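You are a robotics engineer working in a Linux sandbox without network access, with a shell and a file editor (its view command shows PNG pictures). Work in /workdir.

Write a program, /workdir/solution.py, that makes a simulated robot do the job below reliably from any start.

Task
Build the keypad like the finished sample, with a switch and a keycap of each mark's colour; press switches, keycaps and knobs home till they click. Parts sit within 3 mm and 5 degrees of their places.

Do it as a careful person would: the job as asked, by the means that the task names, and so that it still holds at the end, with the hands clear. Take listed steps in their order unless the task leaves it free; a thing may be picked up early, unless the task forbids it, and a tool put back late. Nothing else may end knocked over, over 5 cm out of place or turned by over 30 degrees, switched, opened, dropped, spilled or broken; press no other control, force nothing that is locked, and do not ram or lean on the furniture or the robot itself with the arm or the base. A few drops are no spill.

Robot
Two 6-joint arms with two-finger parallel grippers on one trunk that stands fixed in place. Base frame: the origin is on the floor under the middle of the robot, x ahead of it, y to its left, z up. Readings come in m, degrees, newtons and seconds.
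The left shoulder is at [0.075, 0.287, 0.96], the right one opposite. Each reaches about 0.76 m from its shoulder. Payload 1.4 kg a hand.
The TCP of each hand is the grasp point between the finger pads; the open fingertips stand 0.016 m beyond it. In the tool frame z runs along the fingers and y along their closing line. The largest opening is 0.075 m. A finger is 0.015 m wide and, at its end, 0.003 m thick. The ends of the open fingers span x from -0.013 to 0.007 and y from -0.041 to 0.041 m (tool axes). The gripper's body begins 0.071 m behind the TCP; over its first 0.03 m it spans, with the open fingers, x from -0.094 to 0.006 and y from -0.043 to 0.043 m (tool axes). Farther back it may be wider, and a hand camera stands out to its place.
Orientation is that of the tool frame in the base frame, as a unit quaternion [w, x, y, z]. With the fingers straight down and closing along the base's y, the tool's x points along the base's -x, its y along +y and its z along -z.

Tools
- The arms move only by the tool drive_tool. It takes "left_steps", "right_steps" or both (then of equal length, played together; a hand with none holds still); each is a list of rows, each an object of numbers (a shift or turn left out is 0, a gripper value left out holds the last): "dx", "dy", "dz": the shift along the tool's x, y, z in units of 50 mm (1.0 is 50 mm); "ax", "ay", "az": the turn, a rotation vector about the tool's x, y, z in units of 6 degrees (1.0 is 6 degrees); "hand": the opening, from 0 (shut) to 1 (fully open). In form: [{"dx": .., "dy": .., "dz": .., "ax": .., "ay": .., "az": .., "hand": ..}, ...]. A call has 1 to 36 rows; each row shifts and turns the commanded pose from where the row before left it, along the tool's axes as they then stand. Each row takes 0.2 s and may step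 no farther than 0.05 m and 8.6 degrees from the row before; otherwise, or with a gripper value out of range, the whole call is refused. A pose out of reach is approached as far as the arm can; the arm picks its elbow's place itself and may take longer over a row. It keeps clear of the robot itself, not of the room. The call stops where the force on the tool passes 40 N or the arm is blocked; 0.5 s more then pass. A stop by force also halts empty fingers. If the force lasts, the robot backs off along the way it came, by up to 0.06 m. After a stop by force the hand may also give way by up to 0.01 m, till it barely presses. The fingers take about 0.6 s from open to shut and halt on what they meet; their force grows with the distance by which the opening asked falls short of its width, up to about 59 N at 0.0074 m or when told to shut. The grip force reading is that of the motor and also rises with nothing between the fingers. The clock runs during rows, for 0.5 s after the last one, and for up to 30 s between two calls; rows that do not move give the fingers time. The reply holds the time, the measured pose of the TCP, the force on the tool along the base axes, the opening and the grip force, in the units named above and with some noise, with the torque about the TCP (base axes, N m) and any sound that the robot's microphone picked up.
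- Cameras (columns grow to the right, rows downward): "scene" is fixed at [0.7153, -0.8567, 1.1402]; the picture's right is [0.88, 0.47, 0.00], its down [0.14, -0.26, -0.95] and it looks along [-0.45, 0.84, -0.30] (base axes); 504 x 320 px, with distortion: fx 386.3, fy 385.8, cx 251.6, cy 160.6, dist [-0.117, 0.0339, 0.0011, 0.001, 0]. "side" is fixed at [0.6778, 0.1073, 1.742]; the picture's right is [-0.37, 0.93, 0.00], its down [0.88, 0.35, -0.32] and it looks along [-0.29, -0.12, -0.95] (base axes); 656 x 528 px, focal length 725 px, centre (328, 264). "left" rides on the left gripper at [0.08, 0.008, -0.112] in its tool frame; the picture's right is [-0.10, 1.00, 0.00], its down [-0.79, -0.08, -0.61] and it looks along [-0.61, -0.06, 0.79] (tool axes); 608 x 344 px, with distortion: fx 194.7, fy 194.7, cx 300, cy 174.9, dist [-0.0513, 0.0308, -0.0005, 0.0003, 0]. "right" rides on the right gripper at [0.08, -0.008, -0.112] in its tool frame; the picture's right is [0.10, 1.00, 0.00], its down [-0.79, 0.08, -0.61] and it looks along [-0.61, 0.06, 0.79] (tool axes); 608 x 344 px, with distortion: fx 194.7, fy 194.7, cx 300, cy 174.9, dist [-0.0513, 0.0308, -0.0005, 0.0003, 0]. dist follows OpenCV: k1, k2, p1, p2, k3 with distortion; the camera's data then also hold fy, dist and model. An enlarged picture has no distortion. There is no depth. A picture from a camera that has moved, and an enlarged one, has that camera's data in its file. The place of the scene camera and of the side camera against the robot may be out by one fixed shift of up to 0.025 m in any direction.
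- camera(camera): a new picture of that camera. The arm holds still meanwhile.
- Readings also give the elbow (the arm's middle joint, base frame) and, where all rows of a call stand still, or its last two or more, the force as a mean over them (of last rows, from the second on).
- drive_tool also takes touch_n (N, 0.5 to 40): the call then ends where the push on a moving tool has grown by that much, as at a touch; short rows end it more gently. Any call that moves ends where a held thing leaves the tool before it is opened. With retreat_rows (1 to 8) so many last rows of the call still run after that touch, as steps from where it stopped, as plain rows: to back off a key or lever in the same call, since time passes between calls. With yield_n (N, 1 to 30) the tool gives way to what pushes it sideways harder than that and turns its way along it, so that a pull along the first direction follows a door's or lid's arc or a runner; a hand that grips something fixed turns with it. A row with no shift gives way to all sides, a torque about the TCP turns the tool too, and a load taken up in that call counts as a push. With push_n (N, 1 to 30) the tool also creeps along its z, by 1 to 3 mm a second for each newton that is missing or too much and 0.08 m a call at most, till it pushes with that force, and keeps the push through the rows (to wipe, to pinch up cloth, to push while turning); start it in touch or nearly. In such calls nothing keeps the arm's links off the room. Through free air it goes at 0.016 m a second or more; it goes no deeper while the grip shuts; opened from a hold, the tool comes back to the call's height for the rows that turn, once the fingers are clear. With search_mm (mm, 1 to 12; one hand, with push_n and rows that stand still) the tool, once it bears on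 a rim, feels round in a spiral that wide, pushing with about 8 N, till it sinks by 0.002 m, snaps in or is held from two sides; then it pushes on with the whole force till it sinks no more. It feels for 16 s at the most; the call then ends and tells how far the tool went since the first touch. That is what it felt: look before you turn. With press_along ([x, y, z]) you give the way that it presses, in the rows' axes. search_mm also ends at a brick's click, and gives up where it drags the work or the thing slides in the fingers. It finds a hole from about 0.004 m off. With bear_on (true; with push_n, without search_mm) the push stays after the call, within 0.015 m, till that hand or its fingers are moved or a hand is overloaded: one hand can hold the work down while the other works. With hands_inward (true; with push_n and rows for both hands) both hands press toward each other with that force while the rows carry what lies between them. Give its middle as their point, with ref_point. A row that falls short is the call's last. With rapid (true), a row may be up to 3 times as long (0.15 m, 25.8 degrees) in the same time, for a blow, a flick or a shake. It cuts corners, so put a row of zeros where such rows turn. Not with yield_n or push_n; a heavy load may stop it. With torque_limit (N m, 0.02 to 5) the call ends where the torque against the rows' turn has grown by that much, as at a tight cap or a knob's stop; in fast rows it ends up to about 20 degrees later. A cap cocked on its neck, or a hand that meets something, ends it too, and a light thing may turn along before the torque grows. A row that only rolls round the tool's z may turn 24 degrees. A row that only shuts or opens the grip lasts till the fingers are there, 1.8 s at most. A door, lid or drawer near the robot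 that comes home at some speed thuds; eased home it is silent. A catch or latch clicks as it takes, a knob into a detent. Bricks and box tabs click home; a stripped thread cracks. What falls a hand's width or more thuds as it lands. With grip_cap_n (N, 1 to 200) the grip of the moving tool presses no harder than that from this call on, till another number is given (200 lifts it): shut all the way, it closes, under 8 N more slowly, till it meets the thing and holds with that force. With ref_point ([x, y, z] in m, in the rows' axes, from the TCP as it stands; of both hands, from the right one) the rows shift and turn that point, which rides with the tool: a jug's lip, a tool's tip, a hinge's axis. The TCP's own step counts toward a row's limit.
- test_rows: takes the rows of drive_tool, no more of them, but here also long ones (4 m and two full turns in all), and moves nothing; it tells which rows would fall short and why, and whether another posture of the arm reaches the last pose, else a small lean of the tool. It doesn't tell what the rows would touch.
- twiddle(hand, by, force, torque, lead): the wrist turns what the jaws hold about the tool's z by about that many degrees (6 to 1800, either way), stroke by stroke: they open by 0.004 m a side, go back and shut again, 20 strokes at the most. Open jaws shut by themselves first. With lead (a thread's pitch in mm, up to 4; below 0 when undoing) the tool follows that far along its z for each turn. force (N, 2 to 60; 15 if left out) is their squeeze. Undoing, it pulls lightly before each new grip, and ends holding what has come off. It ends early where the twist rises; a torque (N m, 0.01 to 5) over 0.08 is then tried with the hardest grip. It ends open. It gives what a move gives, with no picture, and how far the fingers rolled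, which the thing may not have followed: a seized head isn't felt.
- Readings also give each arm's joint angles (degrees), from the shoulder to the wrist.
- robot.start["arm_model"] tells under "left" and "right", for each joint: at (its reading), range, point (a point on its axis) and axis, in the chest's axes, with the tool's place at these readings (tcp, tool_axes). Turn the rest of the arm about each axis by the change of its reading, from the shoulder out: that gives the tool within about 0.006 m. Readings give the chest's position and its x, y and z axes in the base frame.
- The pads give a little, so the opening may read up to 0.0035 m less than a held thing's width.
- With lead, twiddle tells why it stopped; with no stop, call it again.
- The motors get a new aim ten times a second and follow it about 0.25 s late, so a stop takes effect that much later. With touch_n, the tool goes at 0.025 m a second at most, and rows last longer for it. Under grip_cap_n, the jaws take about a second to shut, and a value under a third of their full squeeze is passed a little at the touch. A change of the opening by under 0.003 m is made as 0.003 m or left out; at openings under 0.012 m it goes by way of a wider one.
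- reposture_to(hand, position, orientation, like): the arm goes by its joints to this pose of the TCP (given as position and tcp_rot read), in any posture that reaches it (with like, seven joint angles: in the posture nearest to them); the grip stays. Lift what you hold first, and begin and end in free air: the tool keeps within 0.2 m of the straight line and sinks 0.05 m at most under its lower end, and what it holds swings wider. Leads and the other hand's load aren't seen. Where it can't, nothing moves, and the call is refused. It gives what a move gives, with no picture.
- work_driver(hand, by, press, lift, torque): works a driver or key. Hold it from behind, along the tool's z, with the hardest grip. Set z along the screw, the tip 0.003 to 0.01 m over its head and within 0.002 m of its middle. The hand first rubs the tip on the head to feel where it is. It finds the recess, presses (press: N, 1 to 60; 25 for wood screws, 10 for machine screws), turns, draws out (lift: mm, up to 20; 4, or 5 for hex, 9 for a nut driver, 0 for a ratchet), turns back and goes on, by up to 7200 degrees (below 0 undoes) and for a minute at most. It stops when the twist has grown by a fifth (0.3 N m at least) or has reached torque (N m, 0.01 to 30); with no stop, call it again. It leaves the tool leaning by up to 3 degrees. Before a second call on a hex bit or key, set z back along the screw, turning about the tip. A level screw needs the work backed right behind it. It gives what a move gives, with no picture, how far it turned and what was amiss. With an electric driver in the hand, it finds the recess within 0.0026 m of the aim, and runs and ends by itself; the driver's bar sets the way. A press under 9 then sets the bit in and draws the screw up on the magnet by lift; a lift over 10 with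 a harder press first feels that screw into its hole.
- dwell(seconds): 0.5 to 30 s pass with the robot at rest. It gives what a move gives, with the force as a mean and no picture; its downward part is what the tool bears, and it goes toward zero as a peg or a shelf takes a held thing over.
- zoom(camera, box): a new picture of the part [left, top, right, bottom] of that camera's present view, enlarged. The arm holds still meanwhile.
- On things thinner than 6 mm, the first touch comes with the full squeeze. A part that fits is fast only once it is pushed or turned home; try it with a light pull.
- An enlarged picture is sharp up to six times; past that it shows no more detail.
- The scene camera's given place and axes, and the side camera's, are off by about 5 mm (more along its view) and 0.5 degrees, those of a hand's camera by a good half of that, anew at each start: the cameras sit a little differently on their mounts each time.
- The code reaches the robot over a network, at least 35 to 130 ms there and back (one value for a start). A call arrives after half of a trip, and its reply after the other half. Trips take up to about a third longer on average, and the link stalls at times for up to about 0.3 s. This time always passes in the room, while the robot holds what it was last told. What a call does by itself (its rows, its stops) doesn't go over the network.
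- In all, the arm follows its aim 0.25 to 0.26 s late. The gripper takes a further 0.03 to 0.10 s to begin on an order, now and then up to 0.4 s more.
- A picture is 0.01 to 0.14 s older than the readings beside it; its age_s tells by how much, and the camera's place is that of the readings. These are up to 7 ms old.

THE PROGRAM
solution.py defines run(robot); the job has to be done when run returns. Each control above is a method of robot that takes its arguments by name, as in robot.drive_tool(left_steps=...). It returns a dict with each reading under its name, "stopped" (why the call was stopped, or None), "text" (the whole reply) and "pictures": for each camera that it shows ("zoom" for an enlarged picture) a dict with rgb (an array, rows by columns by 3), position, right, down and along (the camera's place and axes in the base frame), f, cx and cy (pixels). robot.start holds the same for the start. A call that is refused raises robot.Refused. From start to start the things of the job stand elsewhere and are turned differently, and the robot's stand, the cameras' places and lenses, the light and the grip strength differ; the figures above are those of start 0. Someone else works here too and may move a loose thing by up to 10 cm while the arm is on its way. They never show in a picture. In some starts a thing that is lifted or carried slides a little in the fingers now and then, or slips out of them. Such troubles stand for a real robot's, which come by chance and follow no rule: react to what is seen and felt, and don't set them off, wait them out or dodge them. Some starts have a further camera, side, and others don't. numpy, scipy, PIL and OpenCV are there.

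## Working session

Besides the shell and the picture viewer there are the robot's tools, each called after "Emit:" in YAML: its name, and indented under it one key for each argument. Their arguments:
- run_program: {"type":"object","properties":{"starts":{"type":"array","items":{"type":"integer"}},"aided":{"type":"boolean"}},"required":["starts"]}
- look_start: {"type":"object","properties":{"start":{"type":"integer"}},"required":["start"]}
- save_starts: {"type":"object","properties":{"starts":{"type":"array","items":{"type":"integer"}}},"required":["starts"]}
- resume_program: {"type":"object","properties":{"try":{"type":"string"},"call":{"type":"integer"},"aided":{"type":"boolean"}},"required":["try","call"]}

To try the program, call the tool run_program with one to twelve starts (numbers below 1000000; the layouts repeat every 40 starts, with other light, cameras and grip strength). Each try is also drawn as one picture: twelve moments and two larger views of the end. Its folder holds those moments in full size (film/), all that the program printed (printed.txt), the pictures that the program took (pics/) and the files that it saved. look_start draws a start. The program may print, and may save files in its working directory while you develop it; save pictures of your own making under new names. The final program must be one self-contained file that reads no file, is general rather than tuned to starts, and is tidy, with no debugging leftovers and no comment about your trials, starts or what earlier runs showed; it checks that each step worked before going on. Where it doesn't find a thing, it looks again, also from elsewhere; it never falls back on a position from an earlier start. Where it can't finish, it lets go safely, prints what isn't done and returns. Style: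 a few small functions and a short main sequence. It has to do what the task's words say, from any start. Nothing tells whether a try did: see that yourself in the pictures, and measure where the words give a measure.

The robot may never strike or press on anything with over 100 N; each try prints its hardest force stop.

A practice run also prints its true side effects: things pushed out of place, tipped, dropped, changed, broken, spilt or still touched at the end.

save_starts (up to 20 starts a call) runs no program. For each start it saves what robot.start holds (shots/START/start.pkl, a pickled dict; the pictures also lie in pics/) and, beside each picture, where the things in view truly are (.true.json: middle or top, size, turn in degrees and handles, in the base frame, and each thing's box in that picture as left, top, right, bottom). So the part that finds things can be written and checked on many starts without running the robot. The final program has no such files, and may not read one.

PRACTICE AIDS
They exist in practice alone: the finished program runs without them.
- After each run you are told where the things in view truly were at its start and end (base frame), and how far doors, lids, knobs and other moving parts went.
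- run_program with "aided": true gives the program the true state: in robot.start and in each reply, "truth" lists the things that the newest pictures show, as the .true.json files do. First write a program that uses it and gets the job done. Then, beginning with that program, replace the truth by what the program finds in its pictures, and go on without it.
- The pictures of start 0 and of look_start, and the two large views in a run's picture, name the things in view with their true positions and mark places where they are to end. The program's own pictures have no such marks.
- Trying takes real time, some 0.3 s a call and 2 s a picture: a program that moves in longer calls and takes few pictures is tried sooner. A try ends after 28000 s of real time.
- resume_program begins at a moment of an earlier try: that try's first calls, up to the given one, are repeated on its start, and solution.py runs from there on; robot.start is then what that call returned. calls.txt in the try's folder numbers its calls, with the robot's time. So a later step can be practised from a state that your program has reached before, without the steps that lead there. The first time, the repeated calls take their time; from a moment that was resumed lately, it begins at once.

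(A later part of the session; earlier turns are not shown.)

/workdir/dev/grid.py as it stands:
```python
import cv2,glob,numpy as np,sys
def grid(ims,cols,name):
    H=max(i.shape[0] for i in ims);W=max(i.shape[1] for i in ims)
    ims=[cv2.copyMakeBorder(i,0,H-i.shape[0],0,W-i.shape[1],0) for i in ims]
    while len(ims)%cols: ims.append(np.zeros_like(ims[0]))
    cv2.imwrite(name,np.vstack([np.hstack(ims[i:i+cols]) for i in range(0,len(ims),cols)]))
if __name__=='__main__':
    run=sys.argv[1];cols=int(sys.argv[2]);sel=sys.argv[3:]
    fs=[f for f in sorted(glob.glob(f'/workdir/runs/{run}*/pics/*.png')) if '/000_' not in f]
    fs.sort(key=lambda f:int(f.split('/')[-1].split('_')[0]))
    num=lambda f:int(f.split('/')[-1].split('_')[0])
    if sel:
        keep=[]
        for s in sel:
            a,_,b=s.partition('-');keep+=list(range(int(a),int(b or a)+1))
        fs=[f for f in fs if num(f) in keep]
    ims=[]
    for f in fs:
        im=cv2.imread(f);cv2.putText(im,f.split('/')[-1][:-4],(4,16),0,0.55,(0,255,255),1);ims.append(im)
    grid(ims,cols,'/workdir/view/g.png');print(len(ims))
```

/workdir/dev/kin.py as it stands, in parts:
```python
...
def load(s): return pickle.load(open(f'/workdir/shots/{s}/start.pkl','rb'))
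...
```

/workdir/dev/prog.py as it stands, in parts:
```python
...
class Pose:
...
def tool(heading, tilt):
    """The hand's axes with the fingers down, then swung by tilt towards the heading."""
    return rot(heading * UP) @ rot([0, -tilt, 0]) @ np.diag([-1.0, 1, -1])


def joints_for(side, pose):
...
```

Emit:
run_program:
  starts: [31,1,14]

```text
start 31: the program ran to its end; ended at 894 s after 340 calls; force stops 0; side effects: kp sample was pushed out of place; picture: runs/025_start31/film.png
truly, at the start (base frame, m): keypad case middle [0.616, -0.015, 0.768], turned -77.0 degrees; keypad bezel middle [0.455, -0.03, 0.754], turned -90.0 degrees; green key switch middle [0.386, 0.085, 0.758], turned -104.0 degrees; green keycap middle [0.653, -0.193, 0.755], turned 92.0 degrees; red key switch middle [0.38, -0.042, 0.758], turned -91.0 degrees; red keycap middle [0.525, -0.13, 0.755], turned -12.0 degrees; blue key switch middle [0.493, 0.287, 0.758], turned -62.0 degrees; blue keycap middle [0.462, -0.168, 0.755], turned -16.0 degrees; yellow key switch middle [0.489, 0.151, 0.758], turned 82.0 degrees; yellow keycap middle [0.519, -0.184, 0.755], turned -13.0 degrees; purple key switch middle [0.483, 0.201, 0.758], turned -15.0 degrees; purple keycap middle [0.537, -0.024, 0.755], turned 176.0 degrees; orange key switch middle [0.544, 0.034, 0.758], turned -74.0 degrees; orange keycap middle [0.564, -0.316, 0.755], turned 74.0 degrees; brass knob middle [0.615, -0.142, 0.758], turned -47.0 degrees; brass knob middle [0.452, -0.241, 0.758], turned 41.0 degrees
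truly, at the end (base frame, m): keypad case middle [0.445, 0.187, 0.774], turned -107.0 degrees; keypad bezel middle [0.455, -0.03, 0.754], turned -90.0 degrees; green key switch middle [0.498, 0.105, 0.758], turned -31.0 degrees; green keycap middle [0.653, -0.193, 0.755], turned 92.0 degrees; red key switch middle [0.38, -0.042, 0.758], turned -91.0 degrees; red keycap middle [0.525, -0.13, 0.755], turned -12.0 degrees; blue key switch middle [0.493, 0.287, 0.758], turned -62.0 degrees; blue keycap middle [0.462, -0.168, 0.755], turned -16.0 degrees; yellow key switch middle [0.489, 0.151, 0.758], turned 82.0 degrees; yellow keycap middle [0.519, -0.184, 0.755], turned -13.0 degrees; purple key switch middle [0.48, 0.208, 0.758], turned 8.0 degrees; purple keycap middle [0.537, -0.024, 0.755], turned 176.0 degrees; orange key switch middle [0.544, 0.034, 0.758], turned -74.0 degrees; orange keycap middle [0.564, -0.316, 0.755], turned 74.0 degrees; brass knob middle [0.615, -0.142, 0.758], turned -47.0 degrees; brass knob middle [0.452, -0.241, 0.758], turned 41.0 degrees
{'calls': 188, 'relay': 3, 'stops': 1, 'setbacks': {'case: it slipped out of the fingers': 1, 'case: the case is not where it was seen': 1, 'case: the case is not to be seen': 9}, 'offaim': 2} real 762

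start 1: the program ran to its end; ended at 88 s after 40 calls; force stops 0; side effects: none; picture: runs/025_start1/film.png
truly, at the start (base frame, m): keypad case middle [0.562, 0.032, 0.768], turned -78.0 degrees; keypad bezel middle [0.405, 0.07, 0.754], turned -90.0 degrees; green key switch middle [0.359, 0.242, 0.758], turned -105.0 degrees; green keycap middle [0.601, -0.159, 0.755], turned 135.0 degrees; red key switch middle [0.404, 0.327, 0.758], turned -60.0 degrees; red keycap middle [0.485, 0.135, 0.755], turned 115.0 degrees; blue key switch middle [0.482, -0.005, 0.758], turned 56.0 degrees; blue keycap middle [0.434, 0.21, 0.755], turned 73.0 degrees; yellow key switch middle [0.356, 0.117, 0.758], turned -78.0 degrees; yellow keycap middle [0.471, 0.036, 0.755], turned 120.0 degrees; purple key switch middle [0.537, 0.186, 0.758], turned -90.0 degrees; purple keycap middle [0.514, -0.116, 0.755], turned -35.0 degrees; orange key switch middle [0.36, 0.402, 0.758], turned -118.0 degrees; orange keycap middle [0.441, -0.08, 0.755], turned 59.0 degrees; brass knob middle [0.469, 0.089, 0.758], turned -150.0 degrees; brass knob middle [0.357, -0.054, 0.758], turned 29.0 degrees
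truly, at the end (base frame, m): keypad case middle [0.409, 0.069, 0.776], turned -93.0 degrees; keypad bezel middle [0.409, 0.061, 0.754], turned -90.0 degrees; green key switch middle [0.359, 0.242, 0.758], turned -105.0 degrees; green keycap middle [0.601, -0.159, 0.755], turned 135.0 degrees; red key switch middle [0.404, 0.327, 0.758], turned -60.0 degrees; red keycap middle [0.485, 0.135, 0.755], turned 115.0 degrees; blue key switch middle [0.482, -0.005, 0.758], turned 56.0 degrees; blue keycap middle [0.434, 0.21, 0.755], turned 73.0 degrees; yellow key switch middle [0.356, 0.117, 0.758], turned -78.0 degrees; yellow keycap middle [0.471, 0.036, 0.755], turned 120.0 degrees; purple key switch middle [0.537, 0.186, 0.758], turned -90.0 degrees; purple keycap middle [0.514, -0.116, 0.755], turned -35.0 degrees; orange key switch middle [0.36, 0.402, 0.758], turned -118.0 degrees; orange keycap middle [0.441, -0.08, 0.755], turned 59.0 degrees; brass knob middle [0.469, 0.089, 0.758], turned -150.0 degrees; brass knob middle [0.357, -0.054, 0.758], turned 29.0 degrees
{'calls': 22, 'relay': 1, 'setbacks': {}} real 68

start 14: the program ran to its end; ended at 158 s after 75 calls; force stops 0; side effects: none; picture: runs/025_start14/film.png
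truly, at the start (base frame, m): keypad case middle [0.592, -0.068, 0.768], turned -170.0 degrees; keypad bezel middle [0.513, -0.146, 0.754], turned 0.0 degrees; green key switch middle [0.409, 0.077, 0.758], turned -101.0 degrees; green keycap middle [0.509, -0.307, 0.755], turned 78.0 degrees; red key switch middle [0.401, 0.22, 0.758], turned 116.0 degrees; red keycap middle [0.634, -0.331, 0.755], turned 154.0 degrees; blue key switch middle [0.413, 0.148, 0.758], turned 117.0 degrees; blue keycap middle [0.418, -0.031, 0.755], turned -161.0 degrees; yellow key switch middle [0.565, 0.014, 0.758], turned 167.0 degrees; yellow keycap middle [0.488, 0.037, 0.755], turned 19.0 degrees; purple key switch middle [0.475, 0.092, 0.758], turned 128.0 degrees; purple keycap middle [0.549, -0.305, 0.755], turned 94.0 degrees; orange key switch middle [0.503, -0.228, 0.758], turned 75.0 degrees; orange keycap middle [0.645, -0.149, 0.755], turned 113.0 degrees; brass knob middle [0.458, -0.077, 0.758], turned -144.0 degrees; brass knob middle [0.62, -0.219, 0.758], turned 78.0 degrees
truly, at the end (base frame, m): keypad case middle [0.505, -0.249, 0.768], turned 160.0 degrees; keypad bezel middle [0.513, -0.146, 0.754], turned 0.0 degrees; green key switch middle [0.409, 0.077, 0.758], turned -101.0 degrees; green keycap middle [0.509, -0.307, 0.755], turned 78.0 degrees; red key switch middle [0.401, 0.22, 0.758], turned 116.0 degrees; red keycap middle [0.633, -0.333, 0.755], turned 151.0 degrees; blue key switch middle [0.413, 0.148, 0.758], turned 117.0 degrees; blue keycap middle [0.418, -0.031, 0.755], turned -161.0 degrees; yellow key switch middle [0.565, 0.014, 0.758], turned 167.0 degrees; yellow keycap middle [0.488, 0.037, 0.755], turned 19.0 degrees; purple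 key switch middle [0.475, 0.092, 0.758], turned 128.0 degrees; purple keycap middle [0.649, -0.315, 0.755], turned -159.0 degrees; orange key switch middle [0.451, -0.311, 0.758], turned 1.0 degrees; orange keycap middle [0.645, -0.149, 0.755], turned 113.0 degrees; brass knob middle [0.458, -0.077, 0.758], turned -144.0 degrees; brass knob middle [0.62, -0.219, 0.758], turned 78.0 degrees
{'calls': 46, 'offaim': 1, 'relay': 3, 'stops': 1, 'setbacks': {'case: it slipped out of the fingers': 1}} real 108
```

```bash
cd /workdir/runs; for s in 31 1 14; do echo "#### $s"; grep -v "scan v\|^   [a-z]* \(switch\|keycap\|knob\)" 025_start$s/log.txt | cut -c1-260 | head -34; done
```

```text
#### 31
case <[621.5 -16.2 750.7] [  0.7  -0.1 -78.2]> {'case': np.float64(0.8319090008735657), 'sample': np.float64(0.8987120985984802)} sample <[574.6 223.2 748.9] [ -0.    0.  -88.5]> ['green', 'red', 'blue', 'yellow', 'purple', 'orange', 'green', 'red', 'blue', 'y
   white bezel <[459.4 -28.3 749.9] [ 0.  -0.  88.7]> 0.61
left skew <[0. 0. 0.] [ 1.4 -4.1  0.4]> mount <[  79.1    6.4 -112.6] [-28.4 -31.2  91.7]>
right skew <[0. 0. 0.] [ 0.5  0.7 -0.1]> mount <[  81.8   -6.7 -114.8] [-30.5 -27.7  81.1]>
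site <[420. 180. 752.] [ -0.   -0.  -93.2]> case <[621.5 -16.2 750.7] [  0.7  -0.1 -78.2]> t=39.6
site <[420. 180. 752.] [ -0.   -0.  -93.2]> case <[621.5 -16.2 750.7] [  0.7  -0.1 -78.2]> t=49.8
  plan green switch left cost 0.0 tilt 0 from <[384.   93.  752.7] [  0.    0.9 -12.4]> q0.69 to <[500. 110. 750.] [ 0.  0. 60.]> STOP-OVER
   take v009 q0.86 tip [-4.7  2.1 20.6] lean 1.6
   take v010 q0.84 tip [-6.   0.9  4.3] lean 1.5
  gripped 14.4 lag [-1.3 -1.1 -2.6]
site <[420. 180. 752.] [ -0.   -0.  -93.2]> case <[621.5 -16.2 750.7] [  0.7  -0.1 -78.2]> t=74.9
   see v011 W case q0.94
  plan grey case right cost 4.1 tilt 35 from <[634.3 -88.7 754.9] [ 0. -0. 12.]> q1.00 to <[415.8 104.1 752. ] [ 0.   0.  -3.2]> STOP-OVER
   take v012 q0.94 tip [-0.7  1.6 34.3] lean 0.2
   take v013 q0.92 tip [-0.6 -1.  20.2] lean 0.1
   take v014 q0.91 tip [-1.7  0.8 17.5] lean 0.1
  gripped 5.0 lag [-0.7 -0.9 -4. ]
  STOP stopped in row 6 (right hand): the held thing left the tool; the commanded pose is now the measured one
!! case: it slipped out of the fingers
site <[420. 180. 752.] [ -0.  -0. -93.]> case <[618.6 -14.4 754.9] [  0.   0. -78.]> t=100.9
site <[420. 180. 752.] [ -0.  -0. -93.]> case <[618.6 -14.4 754.9] [  0.   0. -78.]> t=109.2
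   see v016 W case q0.95
  plan grey case right cost 3.7 tilt 35 from <[622.7 -91.9 754.8] [-0.   0.   8.8]> q1.00 to <[416.  104.1 752. ] [ 0.  0. -3.]> STOP-OVER
   take v017 q0.94 tip [-0.7  0.9 36.7] lean 0.1
   take v018 q0.91 tip [-1.7 -0.3 17.7] lean 0.2
  gripped 5.0 lag [-1.4 -0.7 -5. ]
  OFF AIM right <[410.4 104.4 842.2] [  4.  144.1   0.1]> <[399.4  91.6 820.5] [  0.9 147.4  -4.3]> ['time_s: 136.0']
   carried v019 [0.21, 0.27] <[415.8 102.7 814.6] [ 0.2  0.4 -3.6]>
!! case: the case is not where it was seen
  OFF AIM right <[ 270. -465.  950.] [  0.6 179.5   1.1]> <[ 264.2 -457.7  926.3] [  3.2 175.7   6.3]> ['time_s: 188.5']
!! case: the case is not to be seen
!! case: the case is not to be seen
!! case: the case is not to be seen
!! case: the case is not to be seen
#### 1
case <[565.   30.5 748.8] [ -0.   -0.  -78.2]> {'case': np.float64(0.8542349934577942), 'sample': np.float64(0.7936891317367554)} sample <[523.5 308.9 758. ] [-0.   0.  91.1]> ['green', 'red', 'blue', 'yellow', 'purple', 'orange', 'green', 'red', 'blue', 'yell
   white bezel <[402.2  74.4 756.8] [ 0.  -0.  91.2]> 0.68
left skew <[0. 0. 0.] [ 1.8 -1.2  0.1]> mount <[  78.5    8.2 -104.3] [-28.4 -31.6  91.8]>
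right skew <[0. 0. 0.] [-1.  -0.2  0.2]> mount <[  83.1   -7.7 -113.6] [-30.6 -27.9  81. ]>
site <[410.  70. 752.] [ -0.   -0.  -93.2]> case <[565.   30.5 748.8] [ -0.   -0.  -78.2]> t=41.3
site <[410.  70. 752.] [ -0.   -0.  -93.2]> case <[565.   30.5 748.8] [ -0.   -0.  -78.2]> t=52.7
   see v008 W case q0.92
  plan grey case left cost 1.2 tilt 20 from <[548.2 109.9 749.2] [ 0.   0.  12.8]> q1.00 to <[414.2 145.9 752. ] [ 0.   0.  -3.2]> STOP-OVER
   take v009 q0.91 tip [-0.8  1.4 35.1] lean 0.6
   take v010 q0.89 tip [-2.8  0.1 18. ] lean 0.6
  gripped 5.1 lag [-1.1 -0.1 -5.1]
   carried v011 [0.92] <[404.9 156.3 798.4] [ 2.7  2.6 -2.1]>
   see v012 W case q0.94
site None case <[410.4  72.1 756.3] [ -0.    0.  -92.9]> t=83.6
END {'calls': 22, 'relay': 1, 'setbacks': {}}
#### 14
case <[596.3 -59.7 746.5] [  -0.9    0.6 -168. ]> {'case': np.float64(0.7844533920288086), 'sample': np.float64(0.8832682371139526)} sample <[576.2 167.3 752.5] [ -0.    0.  -88.9]> ['green', 'red', 'blue', 'yellow', 'purple', 'orange', 'green', 'red', 'blue',
   white bezel <[ 516.3 -148.5  748.4] [ 0.   0.  -0.9]> 0.69
left skew <[0. 0. 0.] [-1.7 -1.4  0.5]> mount <[  82.     8.3 -111.2] [-28.4 -31.5  91.8]>
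right skew <[0. 0. 0.] [ 1.1  0.1 -0.3]> mount <[  83.    -5.9 -115.4] [-30.5 -27.8  81.1]>
site <[ 510. -260.  752.] [  -0.   -0. -153.]> case <[596.3 -59.7 746.5] [  -0.9    0.6 -168. ]> t=41.3
site <[470. 150. 752.] [ -0.   -0.  -95.5]> case <[593.3 -71.2 750.7] [  -0.    -0.  -170.5]> t=49.5
  OFF AIM left <[500. 150. 920.] [ -0.6 177.4  -2.6]> <[496.2 216.9 935.4] [ -0.5 177.8  -2.1]> ['time_s: 61.0']
site <[ 510. -250.  752.] [  0.    0.  159.5]> case <[593.3 -71.2 750.7] [  -0.    -0.  -170.5]> t=62.8
site <[ 510. -250.  752.] [  0.    0.  159.5]> case <[593.3 -71.2 750.7] [  -0.    -0.  -170.5]> t=75.0
  plan purple keycap right cost 0.2 tilt 8 from <[ 548.5 -306.3  750.6] [ 0.5 -0.9  2.9]> q0.84 to <[ 450. -310.  750.] [  0.   0. -90.]> STOP-OVER
   take v013 q0.90 tip [-7.7  9.1 19.7] lean 2.1
   take v014 q0.88 tip [-4.4  2.   4.8] lean 0.5
  gripped 14.8 lag [ 3.3 -8.4 -3.1]
  STOP stopped in row 4 (right hand): the held thing left the tool; the commanded pose is now the measured one
  heard thud
!! case: it slipped out of the fingers
site <[ 510. -250.  752.] [  0.    0.  159.5]> case <[593.3 -71.2 750.7] [  -0.    -0.  -170.5]> t=98.4
  plan orange switch right cost 0.0 tilt 0 from <[ 499.9 -227.3  752.7] [  0.1   0.4 -16.2]> q0.59 to <[ 450. -310.  750.] [  0.   0. -90.]> STOP-OVER
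   take v016 q0.93 tip [-0.5 -7.4 24.1] lean 0.5
   take v017 q0.90 tip [-2.9  0.3  4.3] lean 0.6
   take v018 q0.90 tip [-5.3  0.2  4.4] lean 0.5
  gripped 14.4 lag [-0.8 -1.5 -4.1]
site <[ 510. -250.  752.] [  0.    0.  159.5]> case <[593.3 -71.2 750.7] [  -0.    -0.  -170.5]> t=123.7
   see v019 W case q0.88
  plan grey case right cost 1.0 tilt 15 from <[516.5 -81.8 751.7] [ 0.  -0.  84.8]> q1.00 to <[ 438.8 -223.4  752. ] [ 0.   0.  54.5]> STOP-OVER
   take v020 q0.90 tip [-4.5 -0.2 35.5] lean 0.1
   take v021 q0.89 tip [-4.1 -0.  17.2] lean 0.2
  gripped 5.2 lag [-1.6  0.2 -5. ]
   carried v022 [0.89] <[ 426.8 -224.1  798. ] [ 1.9  3.7 54.7]>
   see v023 W case q0.88
site None case <[ 504.9 -251.2  751.5] [  0.    0.  158.8]> t=154.2
END {'calls': 46, 'offaim': 1, 'relay': 3, 'stops': 1, 'setbacks': {'case: it slipped out of the fingers': 1}}
```

View /workdir/runs/025_start31/film.png

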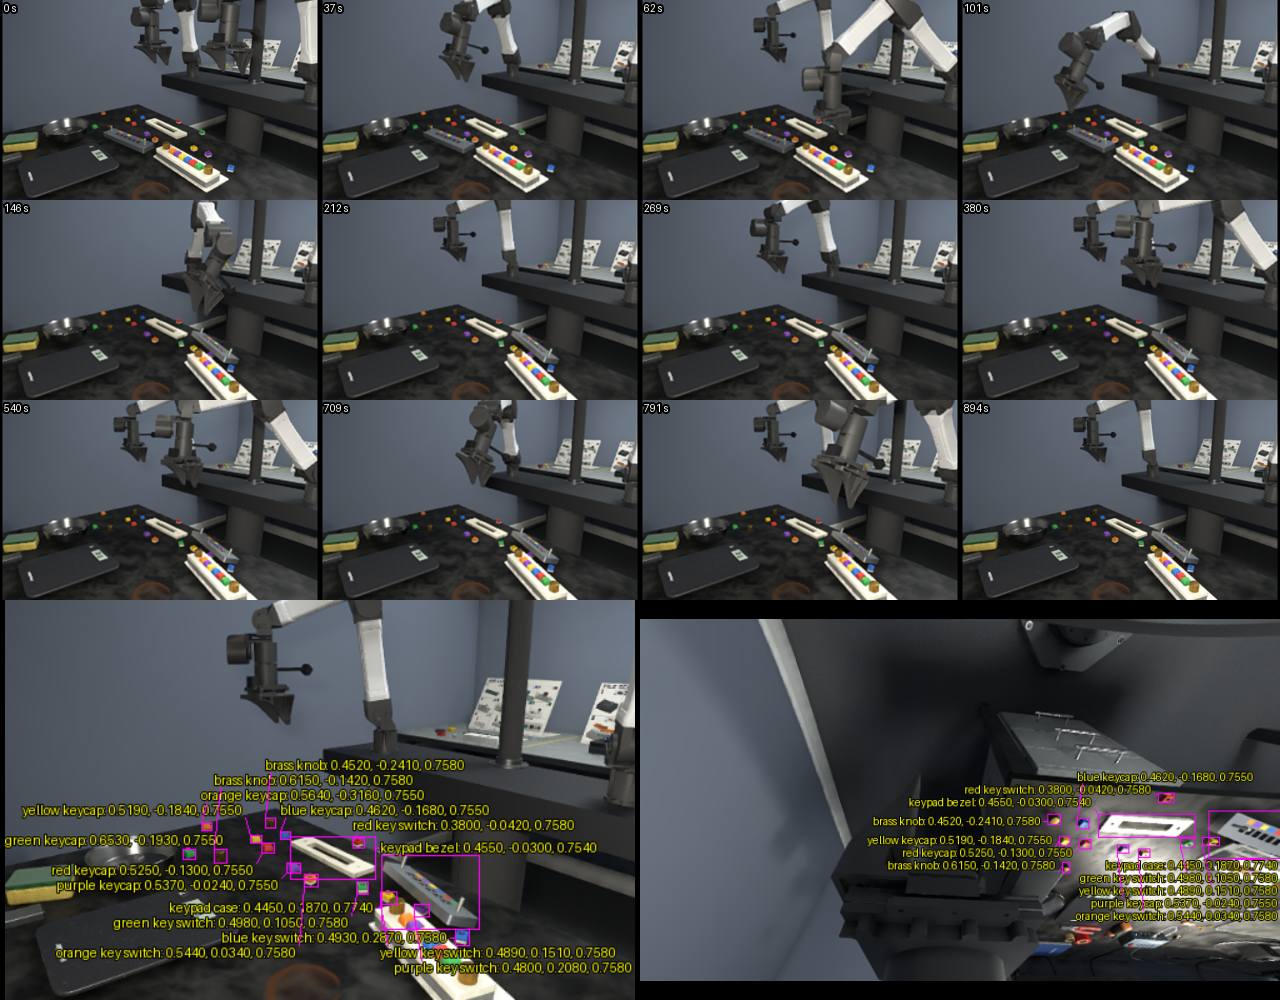

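```bash
cd /workdir/dev; python3 - <<'EOF'
import cv2
from grid import grid
R='/workdir/runs/025_start'
fs=[R+'31/v014_take.jpg',R+'31/v019_held.jpg',R+'1/v011_held.jpg',R+'14/v022_held.jpg',R+'14/v014_take.jpg',R+'14/v013_take.jpg']
grid([cv2.resize(cv2.imread(f),(608,344)) for f in fs],3,'/workdir/view/g.png')
EOF
sed -n 30,44p ../runs/025_start14/calls.txt | tr '\n' ';'; sed -n 36,52p ../runs/025_start31/calls.txt | tr '\n' ';'
```

```text
30 81.3 s drive_tool;31 81.4 s zoom;32 83.8 s drive_tool;33 83.9 s zoom;34 85.8 s drive_tool;35 85.9 s zoom;36 87.8 s drive_tool;37 90.4 s drive_tool;38 90.4 s zoom;39 93.5 s drive_tool;40 93.5 s zoom;41 94.6 s drive_tool;42 96.8 s drive_tool;43 98.4 s drive_tool;44 100.4 s drive_tool;36 74.9 s drive_tool;37 81.9 s drive_tool;38 86.4 s drive_tool;39 86.5 s zoom;40 89.0 s drive_tool;41 91.5 s drive_tool;42 91.6 s zoom;43 94.6 s drive_tool;44 94.7 s zoom;45 97.7 s drive_tool;46 97.7 s zoom;47 98.8 s drive_tool;48 100.9 s drive_tool;49 105.8 s drive_tool;50 109.2 s drive_tool;51 109.2 s zoom;52 117.1 s drive_tool;
```

View /workdir/view/g.png

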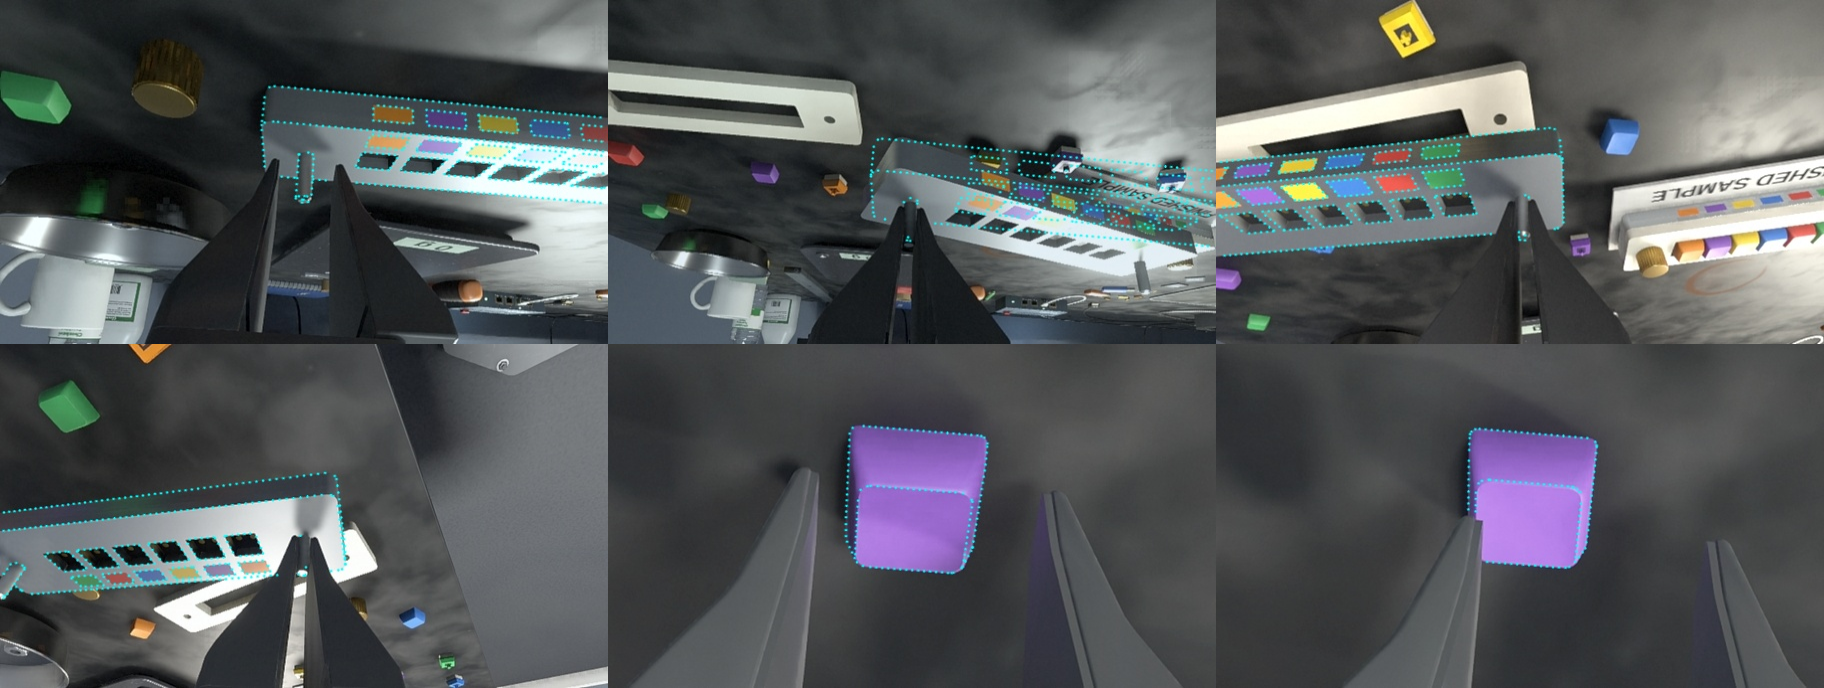

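```bash
cd /workdir/dev; python3 - <<'EOF'
import numpy as np,kin,prog as P
np.set_printoptions(precision=1,suppress=True,linewidth=170)
m=kin.load(14)['arm_model']['left'];print([j['range'] for j in (m['joints'] if 'joints' in m else m)] if True else 0)
for p,r in (([496.2,216.9,935.4],[-0.5,177.8,-2.1]),([500,150,920],[-0.6,177.4,-2.6]),([496.2,216.9,925],[-0.5,177.8,-2.1])):
    print(P.joints_for('left',P.Pose(np.array(p)/1000,P.rot(np.array(r)*P.DEG)))/P.DEG)
for p,r in (([410.4,104.4,842.2],[4,144.1,.1]),([399.4,91.6,820.5],[.9,147.4,-4.3])):
    print(P.joints_for('right',P.Pose(np.array(p)/1000,P.rot(np.array(r)*P.DEG)))/P.DEG)
for s,x,y,t in P.STATIONS: print(s,x,y,t,P.joints_for(s,P.Pose((x,y,.92),P.tool(0,t*P.DEG)))/P.DEG)
EOF
```

```text
Traceback (most recent call last):
  File "<stdin>", line 3, in <module>
TypeError: string indices must be integers, not 'str'
```

```bash
cd /workdir/dev; python3 - <<'EOF'
import numpy as np,kin,prog as P
np.set_printoptions(precision=1,suppress=True,linewidth=170)
m=kin.load(14)['arm_model']['left'];print([(k,j['range']) for k,j in m.items() if isinstance(j,dict) and 'range' in j] or str(m)[:700])
for p,r in (([496.2,216.9,935.4],[-0.5,177.8,-2.1]),([500,150,920],[-0.6,177.4,-2.6]),([496.2,216.9,925],[-0.5,177.8,-2.1])):
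    print(P.joints_for('left',P.Pose(np.array(p)/1000,P.rot(np.array(r)*P.DEG)))/P.DEG)
for p,r in (([410.4,104.4,842.2],[4,144.1,.1]),([399.4,91.6,820.5],[.9,147.4,-4.3])):
    print(P.joints_for('right',P.Pose(np.array(p)/1000,P.rot(np.array(r)*P.DEG)))/P.DEG)
for s,x,y,t in P.STATIONS: print(s,x,y,t,P.joints_for(s,P.Pose((x,y,.92),P.tool(0,t*P.DEG)))/P.DEG)
EOF
```

```text
{'at': [-23.92, 5.64, 0.0, 101.58, 72.29, 90.86, -23.73], 'range': [[-148.0, 173.0], [-88.0, 118.0], [0.0, 0.0], [2.0, 175.0], [-88.0, 88.0], [2.0, 178.0], [-118.0, 118.0]], 'point': [[0.06, 0.3, -0.0409], [0.0783, 0.3081, 0.0], [0.0783, 0.3081, 0.0], [0.102, 0.3186, 0.2627], [0.3322, 0.4207, 0.2475], [0.3689, 0.437, 0.1739], [0.3328, 0.4216, 0.1382]], 'axis': [[0.0, 0.0, -1.0], [-0.4054, 0.9141, 0.0], [0.0, 0.0, 0.0], [-0.4054, 0.9141, 0.0], [-0.4054, 0.9141, 0.0], [0.9141, 0.4054, 0.0087], [-0.0018, -0.0172, 0.9999]], 'slides': [False, False, False, False, False, False, False], 'tcp': [0.2891, 0.4237, 0.0072], 'tool_axes': [[-1.0, -0.0033, -0.0019], [-0.0034, 0.9998, 0.0172], [0.0018, 0.01
[-9.5 53.5 36.4 87.6 -1.  -9.8]
[-16.9  63.6  20.6  92.9  -0.8 -17.3]
[-9.5 52.4 40.9 84.3 -1.  -9.8]
[ 54.5  50.5  66.3  41.2 -29.   51.9]
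[ 54.4  52.   67.3  43.1 -28.   50.7]
left 0.45 0.11 16 [-26.2  32.2  76.   57.3   7.  -25.3]
left 0.48 0.36 14 [ 8.1 31.4 77.2 57.5 -1.9  7.8]
left 0.3 0.36 0 [ 11.9   5.6 112.5  61.9   0.   11.9]
left 0.3 0.1 0 [-35.2  17.7  97.8  64.5   0.  -35.2]
right 0.46 -0.16 16 [19.4 29.6 80.2 55.1 -5.3 18.7]
right 0.3 -0.17 0 [ 24.6  10.3 107.1  62.6   0.   24.6]
right 0.38 -0.03 6 [37.9 37.5 67.5 70.2 -3.7 37.8]
right 0.48 -0.04 26 [ 33.9  39.   66.6  52.4 -14.2  31.1]
right 0.52 -0.29 22 [ 1.3 32.  77.4 48.6 -0.5  1.2]
right 0.38 -0.31 4 [-1.6 17.6 97.3 61.   0.1 -1.6]
left 0.38 0.02 6 [-39.   39.3  64.6  71.4   3.8 -38.8]
left 0.38 0.24 4 [-9.7 18.7 95.9 61.5  0.7 -9.6]
left 0.52 0.21 24 [-11.8  32.4  77.2  46.9   4.8 -10.8]
left 0.39 0.48 4 [26.4 29.3 80.7 66.4 -1.8 26.4]
```

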